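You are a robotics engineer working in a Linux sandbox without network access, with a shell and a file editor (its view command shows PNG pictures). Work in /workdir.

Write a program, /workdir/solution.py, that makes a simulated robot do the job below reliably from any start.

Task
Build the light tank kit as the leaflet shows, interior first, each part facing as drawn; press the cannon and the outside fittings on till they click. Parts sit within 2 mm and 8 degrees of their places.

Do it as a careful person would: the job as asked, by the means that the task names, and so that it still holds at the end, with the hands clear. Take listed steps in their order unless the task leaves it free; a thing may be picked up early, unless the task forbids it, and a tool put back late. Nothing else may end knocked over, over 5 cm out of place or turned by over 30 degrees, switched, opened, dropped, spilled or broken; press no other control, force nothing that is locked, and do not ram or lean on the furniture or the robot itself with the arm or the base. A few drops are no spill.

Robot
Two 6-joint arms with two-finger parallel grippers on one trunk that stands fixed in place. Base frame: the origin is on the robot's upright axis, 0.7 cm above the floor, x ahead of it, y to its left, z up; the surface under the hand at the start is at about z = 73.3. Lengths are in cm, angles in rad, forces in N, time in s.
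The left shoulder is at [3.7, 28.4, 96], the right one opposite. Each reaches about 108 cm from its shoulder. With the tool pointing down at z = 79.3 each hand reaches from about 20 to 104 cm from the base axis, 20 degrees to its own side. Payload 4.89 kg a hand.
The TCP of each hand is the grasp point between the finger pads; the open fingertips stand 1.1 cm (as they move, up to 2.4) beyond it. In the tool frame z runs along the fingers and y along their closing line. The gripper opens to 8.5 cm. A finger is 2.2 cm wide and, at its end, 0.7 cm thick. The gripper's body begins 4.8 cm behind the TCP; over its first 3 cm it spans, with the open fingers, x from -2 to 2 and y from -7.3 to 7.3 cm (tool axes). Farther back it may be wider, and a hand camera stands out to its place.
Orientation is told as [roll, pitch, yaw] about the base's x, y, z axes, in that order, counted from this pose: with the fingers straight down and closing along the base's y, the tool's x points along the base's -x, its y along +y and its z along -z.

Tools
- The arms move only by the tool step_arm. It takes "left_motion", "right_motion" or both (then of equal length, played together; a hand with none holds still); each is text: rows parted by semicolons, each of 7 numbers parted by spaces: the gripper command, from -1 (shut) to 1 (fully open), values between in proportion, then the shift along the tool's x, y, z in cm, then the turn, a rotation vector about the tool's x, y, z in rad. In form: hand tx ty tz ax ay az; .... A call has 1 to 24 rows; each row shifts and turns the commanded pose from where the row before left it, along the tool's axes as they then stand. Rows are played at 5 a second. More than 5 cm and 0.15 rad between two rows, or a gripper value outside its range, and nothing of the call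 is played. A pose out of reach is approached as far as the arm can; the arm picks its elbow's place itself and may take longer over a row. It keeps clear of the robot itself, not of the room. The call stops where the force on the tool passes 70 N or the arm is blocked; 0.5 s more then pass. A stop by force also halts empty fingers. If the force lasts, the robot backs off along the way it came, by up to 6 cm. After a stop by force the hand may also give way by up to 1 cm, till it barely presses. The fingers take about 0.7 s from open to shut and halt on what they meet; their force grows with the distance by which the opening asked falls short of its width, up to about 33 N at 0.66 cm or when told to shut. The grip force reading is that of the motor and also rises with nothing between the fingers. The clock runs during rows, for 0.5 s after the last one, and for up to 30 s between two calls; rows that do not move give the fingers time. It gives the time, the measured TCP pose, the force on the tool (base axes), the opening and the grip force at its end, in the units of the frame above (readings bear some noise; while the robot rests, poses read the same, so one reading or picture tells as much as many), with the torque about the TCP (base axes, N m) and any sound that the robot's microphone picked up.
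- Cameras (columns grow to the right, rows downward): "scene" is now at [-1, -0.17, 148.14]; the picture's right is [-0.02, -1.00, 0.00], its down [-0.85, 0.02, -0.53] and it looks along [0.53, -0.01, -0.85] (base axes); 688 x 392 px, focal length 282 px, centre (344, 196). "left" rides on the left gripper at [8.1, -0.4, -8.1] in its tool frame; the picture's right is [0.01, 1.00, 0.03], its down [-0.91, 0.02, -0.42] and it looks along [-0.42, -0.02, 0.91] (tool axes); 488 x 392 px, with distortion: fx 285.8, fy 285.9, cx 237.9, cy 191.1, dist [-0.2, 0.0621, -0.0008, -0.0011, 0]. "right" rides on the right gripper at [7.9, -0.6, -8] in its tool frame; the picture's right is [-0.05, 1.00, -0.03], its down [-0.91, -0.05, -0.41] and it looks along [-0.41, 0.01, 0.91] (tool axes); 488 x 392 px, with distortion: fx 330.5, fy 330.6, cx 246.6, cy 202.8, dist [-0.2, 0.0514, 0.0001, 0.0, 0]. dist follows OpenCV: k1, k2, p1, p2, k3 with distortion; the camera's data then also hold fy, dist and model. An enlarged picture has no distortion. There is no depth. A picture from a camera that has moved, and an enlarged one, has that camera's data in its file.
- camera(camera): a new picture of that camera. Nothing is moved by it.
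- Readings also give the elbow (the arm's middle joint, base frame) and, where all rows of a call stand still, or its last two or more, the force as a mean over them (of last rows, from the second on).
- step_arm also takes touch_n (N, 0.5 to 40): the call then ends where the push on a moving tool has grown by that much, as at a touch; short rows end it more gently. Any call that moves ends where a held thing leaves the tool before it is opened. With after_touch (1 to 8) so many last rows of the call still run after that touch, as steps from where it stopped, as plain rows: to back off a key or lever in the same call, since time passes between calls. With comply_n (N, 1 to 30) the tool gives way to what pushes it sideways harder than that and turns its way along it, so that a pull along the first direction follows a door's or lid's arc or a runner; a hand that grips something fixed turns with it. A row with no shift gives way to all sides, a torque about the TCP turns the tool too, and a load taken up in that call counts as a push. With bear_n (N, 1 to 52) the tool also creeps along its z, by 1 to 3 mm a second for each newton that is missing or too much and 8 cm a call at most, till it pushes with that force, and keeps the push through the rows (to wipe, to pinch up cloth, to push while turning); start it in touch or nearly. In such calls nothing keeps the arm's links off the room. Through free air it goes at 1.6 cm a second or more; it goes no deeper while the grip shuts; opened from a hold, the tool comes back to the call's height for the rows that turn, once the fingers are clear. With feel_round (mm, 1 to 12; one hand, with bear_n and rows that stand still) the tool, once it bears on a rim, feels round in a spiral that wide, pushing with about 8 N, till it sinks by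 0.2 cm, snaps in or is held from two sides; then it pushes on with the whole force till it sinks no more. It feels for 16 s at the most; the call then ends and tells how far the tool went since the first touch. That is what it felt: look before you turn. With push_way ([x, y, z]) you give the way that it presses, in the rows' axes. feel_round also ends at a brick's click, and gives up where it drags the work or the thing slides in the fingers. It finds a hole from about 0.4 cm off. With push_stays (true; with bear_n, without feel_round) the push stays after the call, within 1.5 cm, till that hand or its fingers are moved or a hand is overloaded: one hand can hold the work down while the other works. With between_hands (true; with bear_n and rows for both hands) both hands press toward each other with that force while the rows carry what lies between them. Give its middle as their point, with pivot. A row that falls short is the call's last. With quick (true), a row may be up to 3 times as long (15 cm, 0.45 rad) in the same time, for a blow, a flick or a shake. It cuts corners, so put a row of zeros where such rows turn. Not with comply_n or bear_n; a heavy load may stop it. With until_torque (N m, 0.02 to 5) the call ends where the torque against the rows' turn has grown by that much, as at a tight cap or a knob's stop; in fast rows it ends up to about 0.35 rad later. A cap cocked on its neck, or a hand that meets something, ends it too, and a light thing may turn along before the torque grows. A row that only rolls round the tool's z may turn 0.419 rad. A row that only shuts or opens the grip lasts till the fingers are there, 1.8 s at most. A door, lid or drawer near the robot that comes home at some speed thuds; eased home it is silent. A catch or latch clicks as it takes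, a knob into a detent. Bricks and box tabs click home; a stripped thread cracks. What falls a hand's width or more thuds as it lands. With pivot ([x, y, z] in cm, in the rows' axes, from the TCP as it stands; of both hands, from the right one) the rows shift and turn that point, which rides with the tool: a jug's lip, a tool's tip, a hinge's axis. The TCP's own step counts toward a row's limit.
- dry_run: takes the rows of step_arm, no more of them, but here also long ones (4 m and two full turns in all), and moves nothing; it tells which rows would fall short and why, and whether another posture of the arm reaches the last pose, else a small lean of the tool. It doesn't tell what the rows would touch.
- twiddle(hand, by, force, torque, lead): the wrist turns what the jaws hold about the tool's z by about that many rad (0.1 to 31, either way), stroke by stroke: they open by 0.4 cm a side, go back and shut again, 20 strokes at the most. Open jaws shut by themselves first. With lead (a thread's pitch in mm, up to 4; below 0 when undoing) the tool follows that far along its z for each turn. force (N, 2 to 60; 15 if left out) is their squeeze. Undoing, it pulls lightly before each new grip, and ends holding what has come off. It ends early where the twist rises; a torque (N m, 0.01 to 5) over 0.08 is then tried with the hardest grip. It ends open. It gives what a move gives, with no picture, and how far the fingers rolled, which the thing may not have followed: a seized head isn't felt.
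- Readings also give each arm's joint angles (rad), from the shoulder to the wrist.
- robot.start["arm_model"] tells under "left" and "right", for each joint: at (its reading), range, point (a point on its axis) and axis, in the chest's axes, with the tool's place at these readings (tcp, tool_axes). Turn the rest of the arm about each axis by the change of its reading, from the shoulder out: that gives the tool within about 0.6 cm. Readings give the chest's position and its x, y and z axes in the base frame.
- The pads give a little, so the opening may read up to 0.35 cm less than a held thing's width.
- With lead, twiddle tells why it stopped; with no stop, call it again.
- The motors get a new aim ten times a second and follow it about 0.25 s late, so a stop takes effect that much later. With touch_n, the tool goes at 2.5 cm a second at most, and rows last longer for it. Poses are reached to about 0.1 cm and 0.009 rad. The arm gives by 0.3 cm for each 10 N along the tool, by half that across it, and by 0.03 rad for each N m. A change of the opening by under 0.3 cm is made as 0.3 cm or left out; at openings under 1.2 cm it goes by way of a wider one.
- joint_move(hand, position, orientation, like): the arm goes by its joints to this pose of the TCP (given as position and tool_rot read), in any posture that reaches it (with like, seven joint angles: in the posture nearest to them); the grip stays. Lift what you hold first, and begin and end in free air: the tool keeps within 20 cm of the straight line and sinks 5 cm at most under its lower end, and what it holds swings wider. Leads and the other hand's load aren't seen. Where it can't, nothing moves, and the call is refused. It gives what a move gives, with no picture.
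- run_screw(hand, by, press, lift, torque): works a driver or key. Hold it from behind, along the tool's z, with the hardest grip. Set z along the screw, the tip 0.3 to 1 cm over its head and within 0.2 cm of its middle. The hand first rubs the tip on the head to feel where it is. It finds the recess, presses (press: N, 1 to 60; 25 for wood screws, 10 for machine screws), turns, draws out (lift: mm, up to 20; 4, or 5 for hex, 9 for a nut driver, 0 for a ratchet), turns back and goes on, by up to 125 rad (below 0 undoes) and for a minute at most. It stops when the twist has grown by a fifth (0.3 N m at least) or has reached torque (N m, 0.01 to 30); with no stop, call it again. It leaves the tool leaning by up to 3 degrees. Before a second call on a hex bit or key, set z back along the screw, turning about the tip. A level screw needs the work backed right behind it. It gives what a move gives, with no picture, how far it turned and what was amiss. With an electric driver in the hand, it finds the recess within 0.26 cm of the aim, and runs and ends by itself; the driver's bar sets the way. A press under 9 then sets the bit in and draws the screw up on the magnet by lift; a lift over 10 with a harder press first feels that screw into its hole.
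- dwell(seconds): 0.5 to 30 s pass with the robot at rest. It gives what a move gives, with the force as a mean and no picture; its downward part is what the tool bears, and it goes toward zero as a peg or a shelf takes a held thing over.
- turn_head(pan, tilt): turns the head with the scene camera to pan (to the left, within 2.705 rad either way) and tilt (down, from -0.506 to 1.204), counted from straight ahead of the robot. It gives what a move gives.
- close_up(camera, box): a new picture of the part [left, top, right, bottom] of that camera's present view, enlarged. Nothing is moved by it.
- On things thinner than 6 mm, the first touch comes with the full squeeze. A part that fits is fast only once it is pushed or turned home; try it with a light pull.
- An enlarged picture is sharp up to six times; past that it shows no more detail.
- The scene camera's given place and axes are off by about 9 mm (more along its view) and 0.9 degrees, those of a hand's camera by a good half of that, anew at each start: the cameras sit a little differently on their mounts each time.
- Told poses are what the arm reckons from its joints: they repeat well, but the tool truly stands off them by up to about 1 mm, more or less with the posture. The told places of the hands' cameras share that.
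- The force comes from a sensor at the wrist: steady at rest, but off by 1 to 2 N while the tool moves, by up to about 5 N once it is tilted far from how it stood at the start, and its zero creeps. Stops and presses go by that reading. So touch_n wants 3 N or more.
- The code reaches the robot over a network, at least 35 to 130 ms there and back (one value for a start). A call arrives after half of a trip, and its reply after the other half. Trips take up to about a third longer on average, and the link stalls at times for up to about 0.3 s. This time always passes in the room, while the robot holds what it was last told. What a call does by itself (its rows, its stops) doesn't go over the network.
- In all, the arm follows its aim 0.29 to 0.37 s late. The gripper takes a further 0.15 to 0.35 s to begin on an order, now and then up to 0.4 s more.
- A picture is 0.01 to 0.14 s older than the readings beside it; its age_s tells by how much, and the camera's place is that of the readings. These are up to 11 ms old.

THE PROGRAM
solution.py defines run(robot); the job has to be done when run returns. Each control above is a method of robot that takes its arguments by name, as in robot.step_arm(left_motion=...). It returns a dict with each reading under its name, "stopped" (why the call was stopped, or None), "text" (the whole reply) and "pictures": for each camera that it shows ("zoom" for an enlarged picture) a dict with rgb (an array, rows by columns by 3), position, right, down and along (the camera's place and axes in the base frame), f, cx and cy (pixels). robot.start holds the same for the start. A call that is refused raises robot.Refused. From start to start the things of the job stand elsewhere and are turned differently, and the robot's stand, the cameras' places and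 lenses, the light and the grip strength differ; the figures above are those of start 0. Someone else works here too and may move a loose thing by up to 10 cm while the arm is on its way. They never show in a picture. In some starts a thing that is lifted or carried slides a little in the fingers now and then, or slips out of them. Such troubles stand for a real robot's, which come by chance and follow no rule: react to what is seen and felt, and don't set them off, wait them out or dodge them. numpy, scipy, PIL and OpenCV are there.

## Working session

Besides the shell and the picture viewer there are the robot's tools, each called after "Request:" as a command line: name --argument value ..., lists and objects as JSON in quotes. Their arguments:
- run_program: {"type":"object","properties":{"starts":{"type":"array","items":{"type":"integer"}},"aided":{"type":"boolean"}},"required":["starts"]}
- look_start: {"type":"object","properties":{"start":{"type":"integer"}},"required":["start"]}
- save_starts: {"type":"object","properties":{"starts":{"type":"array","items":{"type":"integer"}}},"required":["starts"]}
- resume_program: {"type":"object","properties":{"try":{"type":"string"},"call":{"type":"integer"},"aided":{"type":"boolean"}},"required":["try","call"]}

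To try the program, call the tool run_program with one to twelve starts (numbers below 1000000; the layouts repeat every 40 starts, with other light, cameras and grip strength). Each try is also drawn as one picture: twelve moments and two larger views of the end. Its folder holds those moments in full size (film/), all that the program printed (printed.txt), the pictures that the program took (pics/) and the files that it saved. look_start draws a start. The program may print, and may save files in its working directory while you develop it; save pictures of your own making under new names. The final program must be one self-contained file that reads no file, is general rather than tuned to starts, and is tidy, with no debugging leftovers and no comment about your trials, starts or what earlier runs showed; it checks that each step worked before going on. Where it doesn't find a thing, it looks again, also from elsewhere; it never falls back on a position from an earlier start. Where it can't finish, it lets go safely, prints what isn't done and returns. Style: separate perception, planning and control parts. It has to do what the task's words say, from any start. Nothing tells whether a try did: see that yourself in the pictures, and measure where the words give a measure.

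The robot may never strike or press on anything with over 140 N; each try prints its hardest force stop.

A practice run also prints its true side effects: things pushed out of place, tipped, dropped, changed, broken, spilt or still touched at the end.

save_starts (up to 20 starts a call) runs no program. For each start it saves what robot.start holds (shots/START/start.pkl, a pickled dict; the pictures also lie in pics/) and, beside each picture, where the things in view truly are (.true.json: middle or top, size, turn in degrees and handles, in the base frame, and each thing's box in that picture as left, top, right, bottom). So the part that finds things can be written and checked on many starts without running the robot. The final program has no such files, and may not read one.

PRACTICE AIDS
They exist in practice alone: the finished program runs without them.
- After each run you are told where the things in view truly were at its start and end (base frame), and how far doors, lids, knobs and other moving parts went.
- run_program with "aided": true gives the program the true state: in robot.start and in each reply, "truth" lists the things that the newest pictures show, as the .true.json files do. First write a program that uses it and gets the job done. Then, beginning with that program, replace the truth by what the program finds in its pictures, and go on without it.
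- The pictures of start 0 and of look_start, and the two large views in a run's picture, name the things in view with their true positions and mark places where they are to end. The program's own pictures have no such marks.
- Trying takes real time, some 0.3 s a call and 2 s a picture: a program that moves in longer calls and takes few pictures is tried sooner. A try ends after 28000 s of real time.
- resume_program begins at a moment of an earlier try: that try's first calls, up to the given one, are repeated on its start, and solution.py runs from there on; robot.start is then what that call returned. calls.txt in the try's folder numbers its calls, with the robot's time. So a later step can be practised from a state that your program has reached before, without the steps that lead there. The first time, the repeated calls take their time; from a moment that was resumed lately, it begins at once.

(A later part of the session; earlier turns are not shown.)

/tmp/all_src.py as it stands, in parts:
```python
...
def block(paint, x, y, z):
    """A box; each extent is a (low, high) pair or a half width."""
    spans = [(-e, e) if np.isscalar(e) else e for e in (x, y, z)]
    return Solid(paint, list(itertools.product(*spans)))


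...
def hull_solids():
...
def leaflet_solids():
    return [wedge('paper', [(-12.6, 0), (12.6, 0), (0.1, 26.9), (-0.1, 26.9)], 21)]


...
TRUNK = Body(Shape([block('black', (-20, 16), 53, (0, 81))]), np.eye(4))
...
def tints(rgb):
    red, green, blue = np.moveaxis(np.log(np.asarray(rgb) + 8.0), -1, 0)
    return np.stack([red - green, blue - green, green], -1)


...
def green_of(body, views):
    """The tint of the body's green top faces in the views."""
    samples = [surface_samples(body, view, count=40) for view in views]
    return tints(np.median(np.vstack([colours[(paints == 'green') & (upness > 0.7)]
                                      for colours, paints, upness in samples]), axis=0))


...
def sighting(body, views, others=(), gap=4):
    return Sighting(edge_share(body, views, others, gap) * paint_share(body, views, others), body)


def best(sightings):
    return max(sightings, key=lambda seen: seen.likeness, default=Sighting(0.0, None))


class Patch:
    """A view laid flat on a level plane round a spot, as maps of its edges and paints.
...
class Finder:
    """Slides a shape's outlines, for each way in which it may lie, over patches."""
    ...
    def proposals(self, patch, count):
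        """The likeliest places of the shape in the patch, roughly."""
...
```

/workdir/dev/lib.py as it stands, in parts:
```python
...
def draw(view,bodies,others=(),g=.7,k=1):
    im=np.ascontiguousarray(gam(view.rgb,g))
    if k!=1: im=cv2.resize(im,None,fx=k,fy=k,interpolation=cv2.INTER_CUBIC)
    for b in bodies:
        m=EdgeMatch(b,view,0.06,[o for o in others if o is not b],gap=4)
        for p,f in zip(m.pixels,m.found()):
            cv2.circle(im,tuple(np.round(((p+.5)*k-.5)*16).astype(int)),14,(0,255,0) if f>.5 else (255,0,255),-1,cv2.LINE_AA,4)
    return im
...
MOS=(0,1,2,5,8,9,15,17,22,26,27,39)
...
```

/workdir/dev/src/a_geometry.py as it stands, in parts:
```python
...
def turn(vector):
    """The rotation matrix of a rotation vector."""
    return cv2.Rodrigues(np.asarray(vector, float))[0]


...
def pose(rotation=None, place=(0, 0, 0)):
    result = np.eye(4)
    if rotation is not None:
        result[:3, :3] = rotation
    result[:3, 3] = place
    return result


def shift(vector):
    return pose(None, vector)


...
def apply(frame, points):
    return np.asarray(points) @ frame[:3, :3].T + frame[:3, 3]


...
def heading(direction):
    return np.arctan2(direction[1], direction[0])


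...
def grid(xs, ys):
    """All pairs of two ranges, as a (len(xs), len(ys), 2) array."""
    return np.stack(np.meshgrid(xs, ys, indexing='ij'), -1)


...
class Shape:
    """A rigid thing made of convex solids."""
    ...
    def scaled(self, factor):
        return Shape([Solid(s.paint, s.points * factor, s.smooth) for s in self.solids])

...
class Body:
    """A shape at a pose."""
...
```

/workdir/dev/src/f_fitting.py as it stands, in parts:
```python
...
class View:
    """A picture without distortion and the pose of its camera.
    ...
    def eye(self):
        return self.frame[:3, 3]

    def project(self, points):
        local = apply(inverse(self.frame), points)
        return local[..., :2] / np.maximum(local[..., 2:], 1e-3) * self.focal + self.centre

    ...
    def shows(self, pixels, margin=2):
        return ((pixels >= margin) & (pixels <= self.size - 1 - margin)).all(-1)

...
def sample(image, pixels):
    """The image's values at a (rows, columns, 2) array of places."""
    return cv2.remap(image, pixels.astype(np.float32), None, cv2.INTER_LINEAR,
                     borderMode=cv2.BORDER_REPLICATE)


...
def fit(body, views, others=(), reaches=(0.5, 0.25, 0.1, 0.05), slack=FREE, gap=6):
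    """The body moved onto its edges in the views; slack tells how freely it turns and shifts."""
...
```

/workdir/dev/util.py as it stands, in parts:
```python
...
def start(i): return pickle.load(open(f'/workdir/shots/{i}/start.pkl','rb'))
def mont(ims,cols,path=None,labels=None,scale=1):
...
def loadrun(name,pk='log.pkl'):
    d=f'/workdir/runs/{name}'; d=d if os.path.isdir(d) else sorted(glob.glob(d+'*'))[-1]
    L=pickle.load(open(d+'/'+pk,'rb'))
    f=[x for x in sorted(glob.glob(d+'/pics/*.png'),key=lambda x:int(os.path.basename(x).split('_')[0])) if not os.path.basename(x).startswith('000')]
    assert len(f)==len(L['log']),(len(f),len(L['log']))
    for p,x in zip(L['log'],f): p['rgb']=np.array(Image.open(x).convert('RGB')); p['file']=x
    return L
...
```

```bash
cd /workdir/dev; cat src/f_fitting.py src/g_finding.py
```

```text
# ======================================================================================
# Perception: fitting shapes to the edges in pictures
# ======================================================================================

def camera_frame(picture):
    """The camera pose that a picture's data tell."""
    u, _, vt = np.linalg.svd(np.column_stack([picture['right'], picture['down'], picture['along']]))
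    return pose(u @ vt, picture['position'])


class View:
    """A picture without distortion and the pose of its camera.

    Blockers are bodies of the robot that may stand in the picture; green is the tint that the
    kit's green has for this camera, if known.
    """

    def __init__(self, picture, mount_error=None, blockers=(), green=None):
        self.told = camera_frame(picture)
        self.frame = self.told if mount_error is None else self.told @ mount_error
        self.focal = picture['f']
        self.centre = np.array([picture['cx'], picture['cy']]) - 0.5
        self.rgb = np.asarray(picture['rgb'], np.float32)
        self.size = np.array(self.rgb.shape[1::-1])
        self.tones = cv2.GaussianBlur(self.rgb, (0, 0), 0.9)
        self.grain = max(np.median(np.linalg.norm(np.diff(self.tones[::4], axis=1), axis=2)), 0.5)
        self.blockers, self.green = list(blockers), green

    @property
    def eye(self):
        return self.frame[:3, 3]

    def project(self, points):
        local = apply(inverse(self.frame), points)
        return local[..., :2] / np.maximum(local[..., 2:], 1e-3) * self.focal + self.centre

    def rays(self, pixels):
        flat = (np.asarray(pixels, float) - self.centre) / self.focal
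        return unit(np.concatenate([flat, np.ones_like(flat[..., :1])], -1)) @ self.frame[:3, :3].T

    def on_level(self, pixels, level):
        """Where the pixels' rays meet a level plane."""
        rays = self.rays(pixels)
        return self.eye + rays * (level - self.eye[2]) / np.minimum(rays[..., 2:], -1e-3)

    def shows(self, pixels, margin=2):
        return ((pixels >= margin) & (pixels <= self.size - 1 - margin)).all(-1)

    def pixels_per_cm(self, point):
        return self.focal / max(apply(inverse(self.frame), point)[2], 1.0)

    def hidden(self, points, others):
        result = np.zeros(len(points), bool)
        for other in (*others, *self.blockers):
            result |= other.hides(self.eye, points)
        return result


def sample(image, pixels):
    """The image's values at a (rows, columns, 2) array of places."""
    return cv2.remap(image, pixels.astype(np.float32), None, cv2.INTER_LINEAR,
                     borderMode=cv2.BORDER_REPLICATE)


class EdgeMatch:
    """The picture's edges that run beside a body's edges, within some reach (cm).

    For each of the body's edge points it holds a few offsets (pixels) with their strengths,
    and the gradient of the offset by the point's place.
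    """

    CHOICES = 5

    def __init__(self, body, view, reach, others=(), gap=6):
        self.scale = view.pixels_per_cm(body.middle)
        eye = apply(inverse(body.pose), view.eye)
        points, tangents, plain = body.shape.outline(
            eye, gap / self.scale, 1.5 / self.scale, lambda p: view.shows(view.project(apply(body.pose, p)), 4))
        points, tangents = apply(body.pose, points), tangents @ body.pose[:3, :3].T
        keep = ~view.hidden(points, others)
        self.points, self.plain = points[keep], plain[keep]
        self.pixels = view.project(self.points)
        along = unit(view.project(self.points + 0.01 * tangents[keep]) - self.pixels)
        self.normals = along[:, ::-1] * [1, -1]
        local = apply(inverse(view.frame), self.points)
        depthwise = -(self.normals * local[:, :2]).sum(1) / local[:, 2]
        self.gradients = (np.column_stack([self.normals, depthwise]) * view.focal
                          / local[:, 2:]) @ view.frame[:3, :3].T
        self.reach = max(reach * self.scale, 3.0)
        self.offsets = self.strengths = np.zeros((0, self.CHOICES))
        if len(self.points):
            self._scan(view, along)

    def _scan(self, view, along):
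        steps = np.arange(-np.ceil(self.reach) - 2, np.ceil(self.reach) + 3)
        line = self.pixels[:, None] + steps[:, None] * self.normals[:, None]
        before, middle, after = (sample(view.tones, line + k * along[:, None]) for k in (-2, 0, 2))
        mean = (before + middle + after) / 3
        rise = np.linalg.norm(mean[:, 2:] - mean[:, :-2], axis=2) / 2
        drift = np.linalg.norm(after - before, axis=2)[:, 2:-2] / 4
        left, peak, right = rise[:, :-2], rise[:, 1:-1], rise[:, 2:]
        clear = np.maximum(peak - 1.5 * drift - view.grain, 0)
        strength = clear / (clear + 2 * view.grain) * ((peak > left) & (peak >= right))
        offset = steps[2:-2] + 0.5 * (right - left) / np.maximum(2 * peak - left - right, 1e-6)
        best = np.argsort(-strength * (2 * self.reach - np.abs(steps[2:-2])), axis=1)[:, :self.CHOICES]
        self.strengths = np.take_along_axis(strength, best, 1)
        self.offsets = np.take_along_axis(np.where(strength > 0, offset, 0), best, 1)

    def motion_slopes(self, pivot):
        """How the edge points move across their edges as the body turns about a pivot and shifts."""
        return np.hstack([np.cross(self.points - pivot, self.gradients), self.gradients])

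    def found(self, within=0.025):
        """For each edge point, how surely the picture has an edge there (0 to 1)."""
        width = max(within * self.scale, 1.0)
        near = np.exp(-0.5 * (self.offsets / width) ** 2)
        return (np.minimum(self.strengths * 2.5, 1) * near).max(1, initial=0)


def solve_edges(matches, slopes, stiffness, rest):
    """The step of the parameters that lays the edges on the picture's, and its information matrix.

    Each point is drawn to the nearby edges through a window that narrows; springs of the
    given stiffness draw the step toward rest.
    """
    slopes = np.vstack(slopes)
    offsets = np.vstack([m.offsets for m in matches])
    strengths = np.vstack([m.strengths for m in matches])
    plain = np.concatenate([m.plain for m in matches])
    reach = np.concatenate([np.full(len(m.plain), m.reach) for m in matches])
    step = np.zeros(slopes.shape[1])
    for share in (0.5, 0.5, 0.4, 0.3, 0.25, 0.2, 0.2):
        window = np.maximum(share * reach, 0.9)
        weights = strengths * np.exp(-0.5 * ((offsets - (slopes @ step)[:, None]) / window[:, None]) ** 2)
        total = weights.sum(1) + 1e-9
        aims = (weights * offsets).sum(1) / total
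        weighted = slopes.T * (plain * total / (total + 0.15) / window ** 2)
        information = weighted @ slopes + stiffness
        step = np.linalg.solve(information, weighted @ aims + stiffness @ rest)
    return step, information


FREE = np.array([0.2, 0.2, 0.3, 1.0, 1.0, 0.5])
LEVEL = np.array([0.001, 0.001, 0.3, 1.0, 1.0, 0.5])
RESTING = np.array([0.02, 0.02, 0.3, 1.0, 1.0, 0.01])


def fit(body, views, others=(), reaches=(0.5, 0.25, 0.1, 0.05), slack=FREE, gap=6):
    """The body moved onto its edges in the views; slack tells how freely it turns and shifts."""
    first, stiffness = body, np.diag(1 / np.square(slack))
    for reach in reaches:
        matches = [EdgeMatch(body, view, reach, others, gap) for view in views]
        pivot = body.middle
        rest = np.r_[turn_vector(first.pose @ inverse(body.pose)), first.middle - pivot]
        step, _ = solve_edges(matches, [m.motion_slopes(pivot) for m in matches], stiffness, rest)
        body = body.moved(shift(step[3:]) @ turned_about(pivot, step[:3]))
    return body


def edge_share(body, views, others=(), gap=6):
    """The share of the body's visible edges that the views show."""
    matches = [EdgeMatch(body, view, 0.06, others, gap) for view in views]
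    return sum(m.found() @ m.plain for m in matches) / (sum(m.plain.sum() for m in matches) + 3)


def fit_with_mounts(body, views_by_camera, errors, reaches, looseness=(0.012, 0.7)):
    """Fits a level body, its size and the cameras' errors on their mounts, all at once.

    Returns the body and the errors; the views' frames are corrected in place.
    """
    cameras, errors = list(views_by_camera), dict(errors)
    slack = np.r_[0.0003, 0.0003, 1, 5, 5, 5, 0.1, np.tile(np.repeat(looseness, 3) / 8, len(cameras))]
    for reach in reaches:
        matches, slopes, pivot = [], [], body.middle
        rest = np.zeros(len(slack))
        rest[:3] = turn_between(body.pose[:3, 2], Z)
        for index, camera in enumerate(cameras):
            columns = slice(7 + 6 * index, 13 + 6 * index)
            rest[columns] = -np.r_[turn_vector(errors[camera]), errors[camera][:3, 3]]
            for view in views_by_camera[camera]:
                view.frame = view.told @ errors[camera]
                match = EdgeMatch(body, view, reach)
                rows = np.zeros((len(match.points), len(slack)))
                rows[:, :6] = match.motion_slopes(pivot)
                rows[:, 6] = ((match.points - pivot) * match.gradients).sum(1)
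                rows[:, columns] = -match.motion_slopes(view.eye) @ np.kron(np.eye(2), view.frame[:3, :3])
                matches.append(match)
                slopes.append(rows)
        step, _ = solve_edges(matches, slopes, np.diag(1 / slack ** 2), rest)
        grown = Body(body.shape.scaled(1 + step[6]), body.pose)
        body = grown.moved(shift(step[3:6]) @ turned_about(pivot, step[:3]) @ shift(pivot - grown.middle))
        for camera, change in zip(cameras, step[7:].reshape(-1, 6)):
            errors[camera] = errors[camera] @ pose(turn(change[:3]), change[3:])
            for view in views_by_camera[camera]:
                view.frame = view.told @ errors[camera]
    return body, errors


# ======================================================================================
# Perception: finding things by their outlines and paints
# ======================================================================================

def tints(rgb):
    red, green, blue = np.moveaxis(np.log(np.asarray(rgb) + 8.0), -1, 0)
    return np.stack([red - green, blue - green, green], -1)


def paint_likeness(view, colours, expected, upness=None):
    """How well colours fit the expected paints (0 to 1); upness is the z of their faces' normals."""
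    shade = 0.45 if upness is None else np.clip(1 - upness, 0, 1.2)[:, None]
    spread = np.array([0.1, 0.13, 0.65 if upness is None else 0.5]) * (1.6 if view.green is None else 1)
    green = tints([100, 103, 68]) if view.green is None else view.green
    off = (tints(colours) - green - expected - shade * np.array([0.05, -0.08, -0.75])) / spread
    return 1 / (1 + (np.square(off).sum(-1) / 3) ** 2)


def surface_samples(body, view, others=(), count=16):
    """Colours, paints and upness at a grid of places where the view shows the body."""
    corners = np.clip(view.project(body.points), 0, view.size - 1)
    pixels = grid(*np.linspace(corners.min(0), corners.max(0), count).T).reshape(-1, 2)
    rays = view.rays(pixels)
    depth, solid, normal = body.cast(view.eye, rays)
    keep = solid >= 0
    keep[keep] = ~view.hidden(view.eye + rays[keep] * depth[keep, None], others)
    paints = np.array(body.shape.paints)[solid[keep]]
    return sample(view.tones, pixels[None])[0, keep], paints, normal[keep] @ body.pose[2, :3]


def paint_share(body, views, others=()):
    """The share of the body's visible surface that has the right colour in the views."""
    likenesses = []
    for view in views:
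        colours, paints, upness = surface_samples(body, view, others)
        expected = np.reshape([PAINTS[paint] for paint in paints], (-1, 3))
        likenesses.extend(paint_likeness(view, colours, expected, upness))
    return sum(likenesses) / (len(likenesses) + 2)


def green_of(body, views):
    """The tint of the body's green top faces in the views."""
    samples = [surface_samples(body, view, count=40) for view in views]
    return tints(np.median(np.vstack([colours[(paints == 'green') & (upness > 0.7)]
                                      for colours, paints, upness in samples]), axis=0))


Sighting = namedtuple('Sighting', 'likeness body')


def sighting(body, views, others=(), gap=4):
    return Sighting(edge_share(body, views, others, gap) * paint_share(body, views, others), body)


def best(sightings):
    return max(sightings, key=lambda seen: seen.likeness, default=Sighting(0.0, None))


class Patch:
    """A view laid flat on a level plane round a spot, as maps of its edges and paints.

    The patch's x points away from the camera; extent is how far from the spot it is searched.
    """

    DIRECTIONS, MARGIN, FINE = 8, 25, 3

    def __init__(self, view, spot, extent, step):
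        self.view, self.step = view, step
        self.frame = pose(turn(Z * heading(spot - view.eye)), spot)
        self.eye = apply(inverse(self.frame), view.eye)
        self.half = np.ceil(np.divide(extent, step)).astype(int)
        counts = (2 * (self.half + self.MARGIN) + 1) * self.FINE
        flat = grid(*((np.arange(n) - n // 2) * step / self.FINE for n in counts))
        pixels = view.project(spot + flat @ self.frame[:3, :2].T)
        picture, inside = sample(view.tones, pixels), view.shows(pixels)
        coarse = (slice(self.FINE // 2, None, self.FINE),) * 2
        maps = [(edges * inside)[coarse] for edges in self._edge_maps(np.sqrt(picture + 8))]
        maps += [paint_likeness(view, picture[coarse], tint) * inside[coarse] for tint in PAINTS.values()]
        self.windows = np.lib.stride_tricks.sliding_window_view(
            (255 * np.array(maps)).astype(np.uint8), 2 * self.half + 1, axis=(1, 2))

    def _edge_maps(self, picture):
        by_x, by_y = (cv2.Sobel(picture, -1, k, 1 - k, scale=1 / 8) for k in (0, 1))
        xx, yy, xy = (by_x * by_x).sum(2), (by_y * by_y).sum(2), (by_x * by_y).sum(2)
        rise = np.sqrt(np.hypot(xx - yy, 2 * xy))
        sharp = np.maximum(rise - 0.6 * cv2.blur(rise, (7, 7)) - np.median(rise), 0)
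        strength, doubled = sharp / (sharp + 0.08), np.arctan2(2 * xy, xx - yy)
        for direction in np.arange(self.DIRECTIONS) * np.pi / self.DIRECTIONS:
            edges = strength * np.maximum(np.cos(doubled - np.float32(2 * direction)), 0) ** 2
            yield cv2.GaussianBlur(cv2.dilate(edges, np.ones((3, 3))), (0, 0), 1.0)


class Finder:
    """Slides a shape's outlines, for each way in which it may lie, over patches."""

    def __init__(self, shape, rests, symmetry, step):
        count = int(np.ceil(max(3.5 * shape.radius / step, 20) / 2) * 2)
        headings = [turn(Z * 2 * np.pi * k / count) for k in range(count)]
        self.shape, self.step, self.stencils = shape, step, {}
        self.turns = [(rest, spin @ rotation) for rest, rotation in enumerate(rests)
                      for spin in headings[:count // symmetry if abs(rotation[2, 2]) > 0.99 else count]]

    def _stencil(self, rotation, eye):
        """Where, in a patch's maps, its edges and its paints are when its middle is at the spot."""
        def flat(points):
            return (eye + (points - eye) * eye[2] / (eye[2] - points[:, 2:]))[:, :2]

        def cells(channels, places):
            return (channels, *np.clip(np.round(places.T / self.step).astype(int) + Patch.MARGIN, 0, 2 * Patch.MARGIN))

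        body = Body(self.shape, pose(rotation, -rotation @ self.shape.middle))
        points, tangents, plain = self.shape.outline(apply(inverse(body.pose), eye), self.step, 0.6 * self.step)
        points, tangents = apply(body.pose, points[plain > 0.5]), tangents[plain > 0.5] @ rotation.T
        places = flat(points)
        across = heading((flat(points + 0.01 * tangents) - places).T) + np.pi / 2
        directions = np.round(across * Patch.DIRECTIONS / np.pi).astype(int) % Patch.DIRECTIONS
        spots = grid(*np.linspace(places.min(0), places.max(0), 10)[1:-1].T).reshape(-1, 2)
        solid = body.cast(eye, unit(spots @ [X, Y] - eye))[1]
        paints = np.array([Patch.DIRECTIONS + list(PAINTS).index(paint) for paint in self.shape.paints])
        return cells(directions, places), cells(paints[solid[solid >= 0]], spots[solid >= 0])

    def proposals(self, patch, count):
        """The likeliest places of the shape in the patch, roughly."""
        key = round(6 * patch.eye[0] / patch.eye[2]), round(3 * np.log(patch.eye[2]))
        if key not in self.stencils:
            self.stencils[key] = [self._stencil(rotation, patch.eye) for _, rotation in self.turns]
        found = []
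        for (rest, rotation), stencil in zip(self.turns, self.stencils[key]):
            edges, paints = (patch.windows[cells].sum(0, np.float32) / (255 * len(cells[0]) + 1) for cells in stencil)
            scores = edges * paints
            place = (np.unravel_index(scores.argmax(), scores.shape) - patch.half) * self.step @ [X, Y]
            found.append((scores.max(), rest, rotation, place))
        chosen = []
        for score, rest, rotation, place in sorted(found, key=lambda item: -item[0]):
            if len(chosen) < count and not any(
                    rest == other[1] and np.trace(rotation @ other[2].T) > 2.5
                    and np.linalg.norm(place - other[3]) < 4 * self.step for other in chosen):
                chosen.append((score, rest, rotation, place))
        return [Sighting(score, Body(self.shape, patch.frame @ pose(rotation, place - rotation @ self.shape.middle)))
                for score, _, rotation, place in chosen]


PART_STEP = 1 / 3


@lru_cache
def part_finder(shape, symmetry):
    return Finder(shape, resting_turns(shape, symmetry), symmetry, PART_STEP)


def slid_to(body, eye, level):
    """The body moved along the line of sight till its lowest point is at the level."""
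    sight = body.middle - eye
    return body.moved(shift(sight * (level - body.points[:, 2].min()) / sight[2]))


def groundings(body, eye, world):
    """The body slid along the line of sight onto each surface on which it may lie."""
    levels = set(world.ground(slid_to(body, eye, world.level - 0.4).points))
    sight = unit(body.middle - eye)
    depth, _, normal = world.tank.cast(eye, sight[None])
    if normal[0, 2] > 0.7:
        levels.add(eye[2] + depth[0] * sight[2])
    return [slid_to(body, eye, level) for level in levels]


def clash(body, other, eye):
    """Whether a body can't be where it seems to be, as the other one fills or hides that place."""
    points = apply(body.pose, body.shape.skeleton)
    inner = (points + body.middle) / 2
    return other.is_near(body.middle, 15) and (other.hides(eye, points).mean() > 0.75
                                               or (other.distance(inner, 0.1) < 0).mean() > 0.3)


def sight_parts(patches, parts, world):
    """Where the patches show the given parts, as a dict of bodies."""
    fixed, sightings = [thing for thing in world.things() if thing not in [p.body for p in parts]], []
    for shape, kind in {part.shape: part.kind for part in parts}.items():
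        finder = part_finder(shape, kind.symmetry)
        rough = [(seen, patch.view) for patch in patches for seen in finder.proposals(patch, 4)]
        for seen, view in sorted(rough, key=lambda item: -item[0].likeness)[:16 * len(kind.seats)]:
            fitted = (fit(body, [view], fixed, (0.5, 0.3, 0.15), RESTING, 4)
                      for body in groundings(seen.body, view.eye, world))
            sightings.append((*best(sighting(body, [view], fixed) for body in fitted), view.eye))
    sight_parts.all = sightings  # DEV
    bodies = {}
    for likeness, body, eye in sorted(sightings, key=lambda item: -item[0] * item[1].shape.radius ** 0.3):
        part = next((p for p in parts if p.shape is body.shape and p not in bodies), None)
        if part and likeness > 0.22 and not any(clash(body, other, eye) for other in [*fixed, *bodies.values()]) \
                and not any(clash(other, body, eye) for other in bodies.values()):
            bodies[part] = body
    return bodies
```

```bash
cd /workdir/dev; cat util.py lib.py base0.py t12.py
```

```text
import pickle, json, numpy as np, cv2, glob, os
from PIL import Image
def truth(i):
    T={}
    for c in ['scene','left','right']:
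        for t in json.load(open(f'/workdir/shots/{i}/pics/000_{c}.true.json'))['things']: T[t['name']]=t
    return T
def start(i): return pickle.load(open(f'/workdir/shots/{i}/start.pkl','rb'))
def mont(ims,cols,path=None,labels=None,scale=1):
    h=max(i.shape[0] for i in ims); w=max(i.shape[1] for i in ims)
    rows=(len(ims)+cols-1)//cols
    M=np.zeros((rows*h,cols*w,3),np.uint8)
    for k,im in enumerate(ims):
        if im.ndim==2: im=np.dstack([im]*3)
        im=np.ascontiguousarray(np.clip(im,0,255).astype(np.uint8))
        if labels: 
            cv2.putText(im,str(labels[k]),(3,14),0,0.45,(0,0,0),3);cv2.putText(im,str(labels[k]),(3,14),0,0.45,(255,255,0),1)
        M[k//cols*h:k//cols*h+im.shape[0],k%cols*w:k%cols*w+im.shape[1]]=im
    if scale!=1: M=cv2.resize(M,None,fx=scale,fy=scale,interpolation=cv2.INTER_AREA if scale<1 else cv2.INTER_CUBIC)
    if path: Image.fromarray(M).save(path)
    return M
def loadrun(name,pk='log.pkl'):
    d=f'/workdir/runs/{name}'; d=d if os.path.isdir(d) else sorted(glob.glob(d+'*'))[-1]
    L=pickle.load(open(d+'/'+pk,'rb'))
    f=[x for x in sorted(glob.glob(d+'/pics/*.png'),key=lambda x:int(os.path.basename(x).split('_')[0])) if not os.path.basename(x).startswith('000')]
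    assert len(f)==len(L['log']),(len(f),len(L['log']))
    for p,x in zip(L['log'],f): p['rgb']=np.array(Image.open(x).convert('RGB')); p['file']=x
    return L
def gam(im,g=0.7): return (255*(im/255.)**g).astype(np.uint8)
import re,sys
from util import *
def source(*pre): return ''.join(open(f).read() for f in sorted(glob.glob('/workdir/dev/src/*.py')) if not pre or os.path.basename(f)[0] in pre)
open('/tmp/all_src.py','w').write(source())
exec(compile(source(),'/tmp/all_src.py','exec'))
SCALES=np.load('/workdir/dev/scales.npy')*1.004
np.set_printoptions(suppress=True,precision=3,linewidth=170)
def draw(view,bodies,others=(),g=.7,k=1):
    im=np.ascontiguousarray(gam(view.rgb,g))
    if k!=1: im=cv2.resize(im,None,fx=k,fy=k,interpolation=cv2.INTER_CUBIC)
    for b in bodies:
        m=EdgeMatch(b,view,0.06,[o for o in others if o is not b],gap=4)
        for p,f in zip(m.pixels,m.found()):
            cv2.circle(im,tuple(np.round(((p+.5)*k-.5)*16).astype(int)),14,(0,255,0) if f>.5 else (255,0,255),-1,cv2.LINE_AA,4)
    return im
def truepose(t,shape): 
    R=turn(Z*np.radians(t['yaw'])); return pose(R,np.array(t['centre'])-R@shape.middle)
NAMES={'hull':'tank lower hull','gearbox':'model gearbox','seat':'model seat','shell_bin':'shell bin','engine':'model engine','radiator':'model radiator','fuel_cell':'model fuel cell','nose_deck':'tank nose deck','turret_deck':'tank turret deck','grille_deck':'tank grille deck','exhaust_deck':'tank exhaust deck','turret':'tank turret','cannon':'model cannon','cupola':'tank cupola','searchlight':'model searchlight','hatch':'round tank hatch'}
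MOS=(0,1,2,5,8,9,15,17,22,26,27,39)
def mosaic(st):
    L=loadrun(f'008_start{st}')['log']; w=[p for p in L if p['tag']=='wide'][0]; H,W=w['rgb'].shape[:2]
    big=cv2.resize(w['rgb'],None,fx=5,fy=5,interpolation=cv2.INTER_CUBIC); f,cx,cy=w['f']*5,w['cx']*5,w['cy']*5
    for p in L:
        if p['tag']!='tile': continue
        k=f/p['f']; M=np.array([[k,0,cx-.5-k*(p['cx']-.5)],[0,k,cy-.5-k*(p['cy']-.5)]])
        im=cv2.warpAffine(p['rgb'],M,(5*W,5*H),flags=cv2.INTER_CUBIC,borderMode=cv2.BORDER_REPLICATE); m=cv2.warpAffine(np.ones(p['rgb'].shape[:2],np.uint8),M,(5*W,5*H),flags=cv2.INTER_NEAREST)>0
        big[m]=im[m]
    return dict(w,rgb=big,f=f,cx=cx,cy=cy),w,L[0]
import numpy as np, cv2, pickle, time
from scipy.spatial.transform import Rotation as Rot
DOWN=np.diag([-1.,1,-1])
def pose(R=None,p=(0,0,0)):
    T=np.eye(4)
    if R is not None: T[:3,:3]=R
    T[:3,3]=p; return T
def rv(v): return Rot.from_rotvec(v).as_matrix()
def rz(a): return rv([0,0,a])
def ry(a): return rv([0,a,0])
def rx(a): return rv([a,0,0])
inv=np.linalg.inv
def campose(p):
    R=np.c_[p['right'],p['down'],p['along']]; u,_,vt=np.linalg.svd(R)
    return pose(u@vt,p['position'])
def ik(side,T):
    s=1 if side=='left' else -1
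    z=T[:3,2]; W=T[:3,3]-24.2*z; d=W-np.array([6,42*s,96.]); r=np.hypot(d[0],d[1])
    if r<15: return None
    az=np.arctan2(d[1],d[0])+s*np.arcsin(13.4/r)
    u=np.array([np.cos(az),np.sin(az),0]); v=np.array([-u[1],u[0],0])
    w=np.cross(z,v); w/=np.linalg.norm(w)
    P=d-10*w; a,b=P@u,P[2]; c=(a*a+b*b-42.5**2-39.2**2)/(2*42.5*39.2)
    if abs(c)>0.995: return None
    roll=np.arctan2(np.cross(w,-T[:3,0])@-z,w@-T[:3,0])
    return az,np.arccos(c),roll
class Bot:
    def __init__(s,robot):
        s.r=robot; s.last=robot.start; s.grip={'left':1,'right':1}; s.log=[]
        s.mount={k:inv(s.T(k))@campose(robot.start['pictures'][k]) for k in ('left','right')}
    def T(s,k): return pose(Rot.from_euler('xyz',s.last[k+'_tool_rot']).as_matrix()@DOWN,s.last[k+'_position'])
    def rows(s,k,rows,**kw):
        for i in range(0,len(rows),24):
            s.last=s.r.step_arm(**{k+'_motion':';'.join(' '.join('%.4f'%x for x in r) for r in rows[i:i+24])},**kw)
            if s.last['stopped']: print('STOP',s.last['stopped']); break
        return s.last
    def go(s,k,*goals,step=4.,turn=.14,rest=2,**kw):
        A=s.T(k); rows=[]
        for B in goals:
            def split(T):
                z=T[:3,2]; ax=np.cross([0,0,-1.],z); n=np.linalg.norm(ax)
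                t=ax/max(n,1e-9)*np.arctan2(n,-z[2]); M=rv(-t)@T[:3,:3]@DOWN
                yaw=np.arctan2(M[1,0],M[0,0]); q=ik(k,T)
                if q: yaw+=2*np.pi*round((q[0]+q[2]-yaw)/(2*np.pi))
                return t,yaw
            (ta,ya),(tb,yb)=split(A),split(B)
            n=int(np.ceil(max(np.linalg.norm(B[:3,3]-A[:3,3])/step,(abs(yb-ya)+np.linalg.norm(tb-ta))/turn,1e-6)))
            P=A
            for i in range(1,n+1):
                f=i/n; Q=pose(rv(ta+(tb-ta)*f)@rz(ya+(yb-ya)*f)@DOWN,A[:3,3]+(B[:3,3]-A[:3,3])*f)
                D=inv(P)@Q; rows.append([s.grip[k],*D[:3,3],*Rot.from_matrix(D[:3,:3]).as_rotvec()]); P=Q
            A=B
        rows+=[[s.grip[k],0,0,0,0,0,0]]*rest
        return s.rows(k,rows,**kw)
    def jaws(s,k,w):
        s.grip[k]=float(np.clip(w/8.5*2-1,-1,1)); return s.rows(k,[[s.grip[k],0,0,0,0,0,0]]*3)
    def zoom(s,k,pt,rad,tag):
        p0=s.r.start['pictures'][k]
        C=campose(p0) if k=='scene' else s.T(k)@s.mount[k]
        q=(inv(C)@np.r_[pt,1])[:3]; x=q[:2]/q[2]; r2=x@x
        d=p0.get('dist',[0,0]); g=1+d[0]*r2+d[1]*r2*r2
        u,v=x*g*p0['f']+[p0['cx'],p0['cy']]; h=max(rad/q[2]*p0['f'],33); H,W=p0['rgb'].shape[:2]; w=h*W/H
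        box=[int(max(0,u-w)),int(max(0,v-h)),int(min(W,u+w)),int(min(H,v+h))]
        try: p=s.r.close_up(camera=k,box=box)['pictures']['zoom']
        except s.r.Refused as e: print('refused',e,box); return
        p=dict(p,tag=tag,cam=k,box=box,tool=None if k=='scene' else s.T(k),opening=s.last.get(k+'_opening')); s.log.append(p); return p
    def full(s,k,tag):
        p=s.r.camera(camera=k)['pictures'][k]
        p=dict(p,tag=tag,cam=k,tool=None if k=='scene' else s.T(k),opening=s.last.get(k+'_opening')); s.log.append(p); return p
    def viewpose(s,k,pt,yaw,obl,dist,up=0.15):
        "obl: angle of the sight line from the vertical"
        R=rz(yaw)@ry(-(obl-(0.425-up)))@DOWN
        ray=R@s.mount[k][:3,:3]@np.array([0,-np.sin(up),np.cos(up)])
        return pose(R,np.array(pt)-dist*ray-R@s.mount[k][:3,3])
    def save(s,name='log.pkl'):
        for p in s.log: p.pop('rgb',None)
        pickle.dump(dict(log=s.log,mount=s.mount,truth=s.r.start.get('truth')),open(name,'wb'))
from lib import *
import time
ERR=pickle.load(open('scene_err.pkl','rb'))
hull=Shape(hull_solids()); F=Finder(hull,[np.eye(3)],2,1.2); LF=Finder(Shape(leaflet_solids()),[np.eye(3)],2,2.); ims=[]
for st in range(40):
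    t0=time.time(); v=View(start(st)['pictures']['scene']); T=truth(st); h=T['tank lower hull']
    S=[s for spot in ([45,0,76.5],[80,0,76.5]) for s in F.proposals(Patch(v,np.array(spot,float),(20,40),1.2),3)]
    S.sort(key=lambda s:-s.likeness); e=[np.linalg.norm(s.body.middle[:2]-h['centre'][:2]) for s in S]
    b=S[0].body; v.green=green_of(b,[v]); spot=b.middle+[26,0,10]
    Q=LF.proposals(Patch(v,spot,(20,30),2.),3); Q=[sighting(fit(q.body,[v],reaches=(3,2,1),slack=LEVEL*[1,1,1,3,3,.02]),[v]) for q in Q]; q=best(Q)
    print(st,'%.2f err %.1f'%(S[0].likeness,e[0]),'false %.2f'%max([s.likeness for s,x in zip(S,e) if x>8]+[0]),np.round([q.likeness for q in Q],2),'%.1fs'%(time.time()-t0),end=' | ')
    ims.append(draw(v,[b,q.body])[:260,150:550])
mont(ims,6,'v/a.png',scale=.66)
```

```bash
cd /workdir/dev; cat > t13.py <<'E'
from lib import *
ims=[]
for st in MOS[:9]:
    L=loadrun(f'008_start{st}')['log']; w=[p for p in L if p['tag']=='wide'][0]
    ims.append(w['rgb'])
    if st==0: print({k:v for k,v in w.items() if k!='rgb'})
mont(ims,3,'v/a.png',labels=MOS,scale=.75)
E
python t13.py; cat /workdir/solution.py | sed -n '/^def run/,$p'; ls /workdir/runs/008_start0; cat /workdir/runs/008_start0/printed.txt | head
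```

```text
{'position': array([ -0.4 ,  -0.09, 148.81]), 'right': array([-0.011, -1.   ,  0.   ]), 'down': array([-0.797,  0.009, -0.604]), 'along': array([ 0.604, -0.007, -0.797]), 'f': 281.8, 'cx': 344.0, 'cy': 196.0, 'age_s': 0.052, 'tag': 'wide', 'box': [0, 0, 688, 392], 'file': '/workdir/runs/008_start0/pics/007_zoom.png'}
def run(robot):
    b=Bot(robot)
    for k,s in (('left',1),('right',-1)): b.go(k,pose(DOWN,[48,24*s,105]),rest=0)
    for pan,tilt in ((0,-.5),(0,.1),(-1.1,-.2),(1.1,-.2),(-1.3,.8),(-2.5,0)):
        robot.turn_head(pan=pan,tilt=tilt); robot.dwell(seconds=.5); b.full('scene',str((pan,tilt)))
    b.save()
calls.txt
film
film.png
log.pkl
pics
printed.txt
solution.py
```

View /workdir/dev/v/a.png

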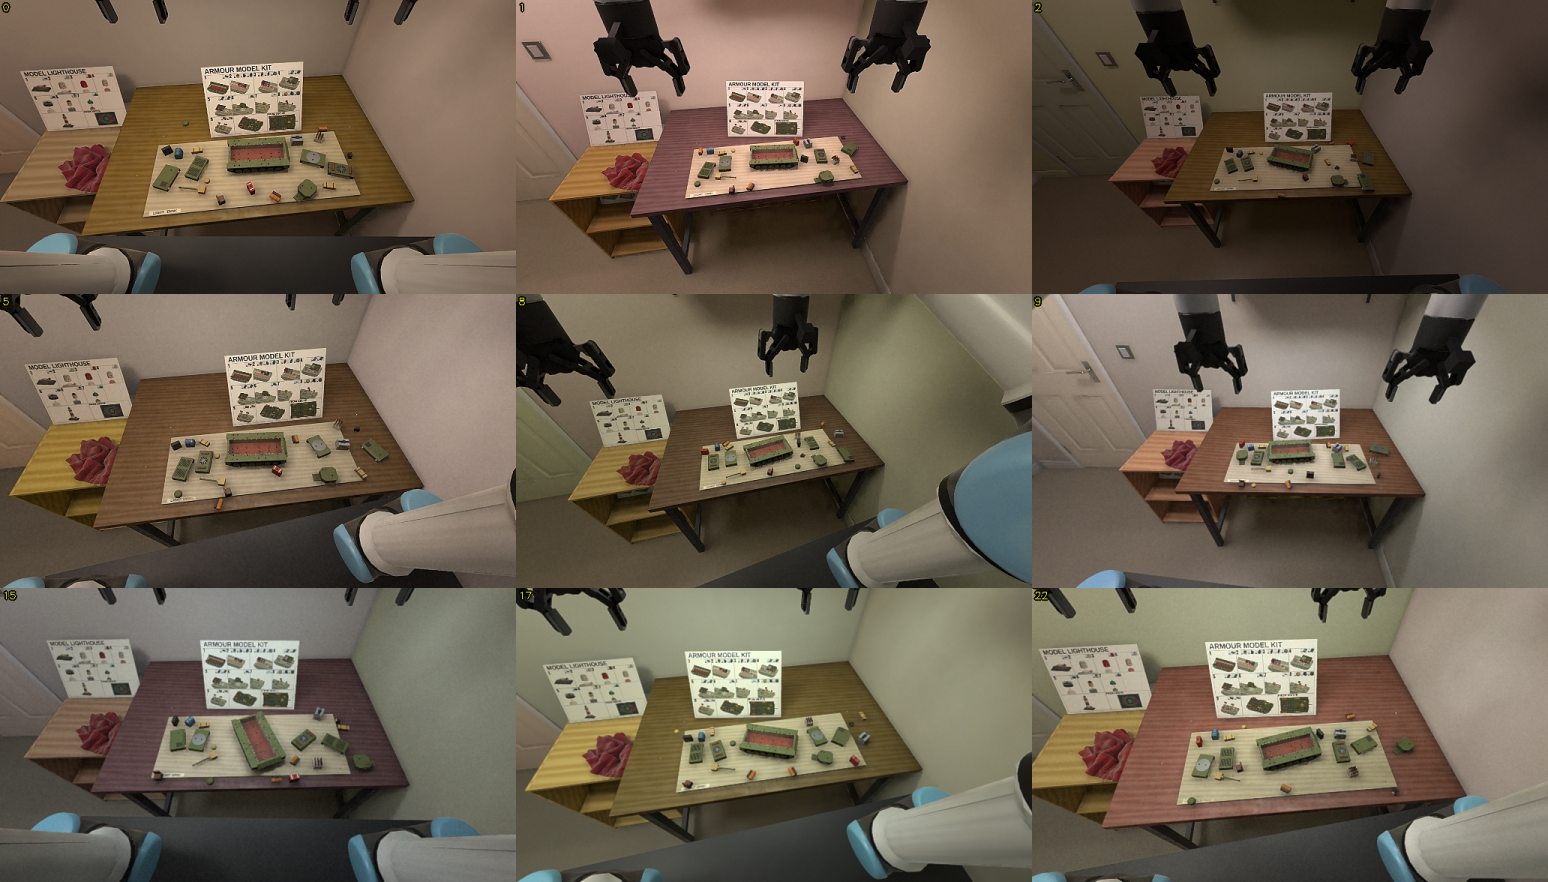

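```bash
cd /workdir/dev; cat > src/h_room.py <<'E'
# ======================================================================================
# Perception: the work place
# ======================================================================================

TABLE_HEIGHT = 73.3    # a first guess, good to a centimetre or two
BOARD_THICKNESS = 0.87


def sight_hull(view):
    """The hull's rough place in a wide view, or None."""
    finder = Finder(Shape(hull_solids()), [np.eye(3)], 2, 1.2)
    patches = [Patch(view, np.array([x, 0, TABLE_HEIGHT + 3.2]), (20, 45), finder.step) for x in (45, 80)]
    seen = best(seen for patch in patches for seen in finder.proposals(patch, 1))
    return seen.body if seen.likeness > 0.37 else None


def measure_hull(view, rough):
    """The hull's size and the way that it faces, from a close view."""
    sightings = []
    for size, half_turns in itertools.product((0.93, 0.965, 1.0, 1.035, 1.07), (0, 1)):
        body = Body(rough.shape.scaled(size), rough.pose @ pose(turn(Z * np.pi * half_turns)))
        sightings.append(sighting(fit(body, [view], (), (2.5, 2, 1.5, 1, 0.6, 0.3, 0.2), FLAT), [view]))
    return best(sightings)


def sight_leaflet(view, hull):
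    finder = Finder(Shape(leaflet_solids()), [np.eye(3)], 2, 2.0)
    patch = Patch(view, hull.middle + [26, 0, 11], (20, 30), finder.step)
    return best(sighting(fit(seen.body, [view], [hull], (3, 2, 1, 1), FLAT, 3), [view], [hull])
                for seen in finder.proposals(patch, 4)).body


def sight_tops(view, hull, leaflet):
    """The table and the board on it, from the steps in colour along lines out from the hull."""
    places = np.arange(-100, 100, 0.5)

    def from_above(frame):
        points = apply(frame, grid(places, places) @ [X, Y])
        pixels = view.project(points)
        hidden = view.hidden(points.reshape(-1, 3), [hull, leaflet, TRUNK]).reshape(points.shape[:2])
        unseen = cv2.dilate(np.uint8(hidden | ~view.shows(pixels)), np.ones((5, 5)))
        return np.ma.array(tints(sample(view.tones, pixels)), mask=np.dstack([unseen] * 3))

    def steps(picture, axis, span):
        band = np.compress((places > span[0]) & (places < span[1]), picture, 1 - axis)
        profile = np.ma.masked_where(band.count(1 - axis) < 12, np.ma.median(band, 1 - axis))
        return (np.roll(profile, -1, 0) - np.roll(profile, 1, 0)).filled(0)

    def peak(values, low, high):
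        return places[np.argmax(np.where((places > low) & (places < high), values, -np.inf))]

    def grain(frame):
        picture = from_above(frame)
        return np.square(steps(picture, 0, (-35, 35))[np.abs(places) < 35]).sum()

    frame = pose(turn(Z * heading(leaflet.pose[:3, 0] * np.sign(leaflet.pose[0, 0]))), hull.pose[:3, 3])
    for spread in (0.3, 0.05):
        frame = max((frame @ pose(turn(Z * angle)) for angle in np.linspace(-spread, spread, 11)), key=grain)
    picture = from_above(frame)
    brighter = steps(picture, 0, (-35, 35))[:, 2]
    board_x = peak(brighter, -33, -3), peak(-brighter, 3, 27)
    brighter = steps(picture, 1, board_x)[:, 2]
    board_y = peak(brighter, -60, -20), peak(-brighter, 20, 60)
    board = Body(Shape([block('lining', board_x, board_y, (-BOARD_THICKNESS, 0))]), frame)
    frame = shift(-Z * BOARD_THICKNESS) @ frame
    picture = from_above(frame)
    change = np.linalg.norm(steps(picture, 0, (board_y[0] - 8, board_y[1] + 8)) * [2, 2, 1], axis=1)
    table_x = peak(change, board_x[0] - 15, board_x[0] - 3), peak(change, board_x[1] + 25, board_x[1] + 65)
    change = np.linalg.norm(steps(picture, 1, (board_x[0], board_x[1] + 15)) * [2, 2, 1], axis=1)
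    table_y = peak(change, board_y[0] - 40, board_y[0] - 4), peak(change, board_y[1] + 4, board_y[1] + 40)
    return Body(Shape([block('rust', table_x, table_y, (-4, 0))]), frame), board


E
python - <<'E'
import re
s=open('/workdir/dev/src/f_fitting.py').read()
s=s.replace("RESTING = np.array([0.02, 0.02, 0.3, 1.0, 1.0, 0.01])\n","RESTING = np.array([0.02, 0.02, 0.3, 1.0, 1.0, 0.01])\nFLAT = np.array([0.001, 0.001, 0.3, 3.0, 3.0, 0.01])\n")
open('/workdir/dev/src/f_fitting.py','w').write(s)
E
cat > t13.py <<'E'
from lib import *
import time
def rect(im,v,b,c):
    l,h=b.shape.low,b.shape.high
    P=v.project(apply(b.pose,[[l[0],l[1],0],[h[0],l[1],0],[h[0],h[1],0],[l[0],h[1],0]]))
    cv2.polylines(im,[np.round(P*16).astype(np.int32)],True,c,1,cv2.LINE_AA,4)
ims=[]
for st in range(40):
    t0=time.time(); v=View(start(st)['pictures']['scene'])
    h=sight_hull(v); v.green=green_of(h,[v]); l=sight_leaflet(v,h); t,b=sight_tops(v,h,l)
    print(st,(t.shape.high-t.shape.low)[:2],(b.shape.high-b.shape.low)[:2],'%.0fs'%(time.time()-t0),end=' | ')
    im=draw(v,[l]); rect(im,v,t,(255,0,0)); rect(im,v,b,(0,0,255)); ims.append(im[:340,90:600])
mont(ims,6,'v/a.png',labels=list(range(40)),scale=.6)
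E
python t13.py
```

```text
0 [107.  120.5] [36.5 80.5] 3s | 1 [ 85.  120.5] [37. 79.] 3s | 2 [ 83.5 121.5] [36.5 77. ] 3s | 3 [ 94. 121.] [37.  79.5] 2s | 4 [ 94. 120.] [35.5 72.5] 3s | 5 [103. 120.] [36.  76.5] 3s | 6 [101.  120.5] [36.  79.5] 3s | 7 [102.5 138.5] [ 37. 102.] 3s | 8 [ 83.  135.5] [35.5 76. ] 3s | 9 [ 83.  134.5] [46.5 75.5] 2s | 10 [ 89.5 119.5] [36.  76.5] 3s | 11 [113. 130.] [36.  78.5] 2s | 12 [111.  118.5] [35.  74.5] 3s | 13 [ 90.5 137.5] [36.5 77. ] 3s | 14 [ 76.  139.5] [38.5 80.5] 3s | 15 [ 97. 121.] [36.5 77.5] 3s | 16 [100. 126.] [41.5 71.5] 3s | 17 [ 93.  139.5] [36.5 77.5] 3s | 18 [ 89.5 120.5] [36.5 80. ] 3s | 19 [ 92.5 133.5] [35.5 75.5] 2s | 20 [111.5 121. ] [33.  77.5] 2s | 21 [106.5 134.5] [35.5 75.5] 2s | 22 [105.5 118.5] [35.  73.5] 3s | 23 [ 89.5 120. ] [35.  75.5] 3s | 24 [ 94.5 119.5] [36.5 80. ] 3s | 25 [ 84. 122.] [36.5 77. ] 3s | 26 [ 88. 136.] [30.5 76.5] 2s | 27 [106.5 126. ] [37.  80.5] 3s | 28 [101.5 129. ] [35.5 75. ] 2s | 29 [ 98.5 139.5] [29. 77.] 2s | 30 [ 87.  121.5] [34.5 79. ] 2s | 31 [ 74.  153.5] [ 38. 101.] 2s | 32 [ 97.  123.5] [37. 79.] 2s | 33 [ 91. 120.] [35.5 75. ] 3s | 34 [ 96.  134.5] [37. 77.] 2s | 35 [ 89.  126.5] [44.5 76. ] 2s | 36 [ 93.5 132. ] [36.  75.5] 3s | 37 [ 95.  122.5] [36.5 78.5] 2s | 38 [ 79.  132.5] [34.5 75. ] 2s | 39 [ 95.5 132. ] [36.  76.5] 2s | 
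```

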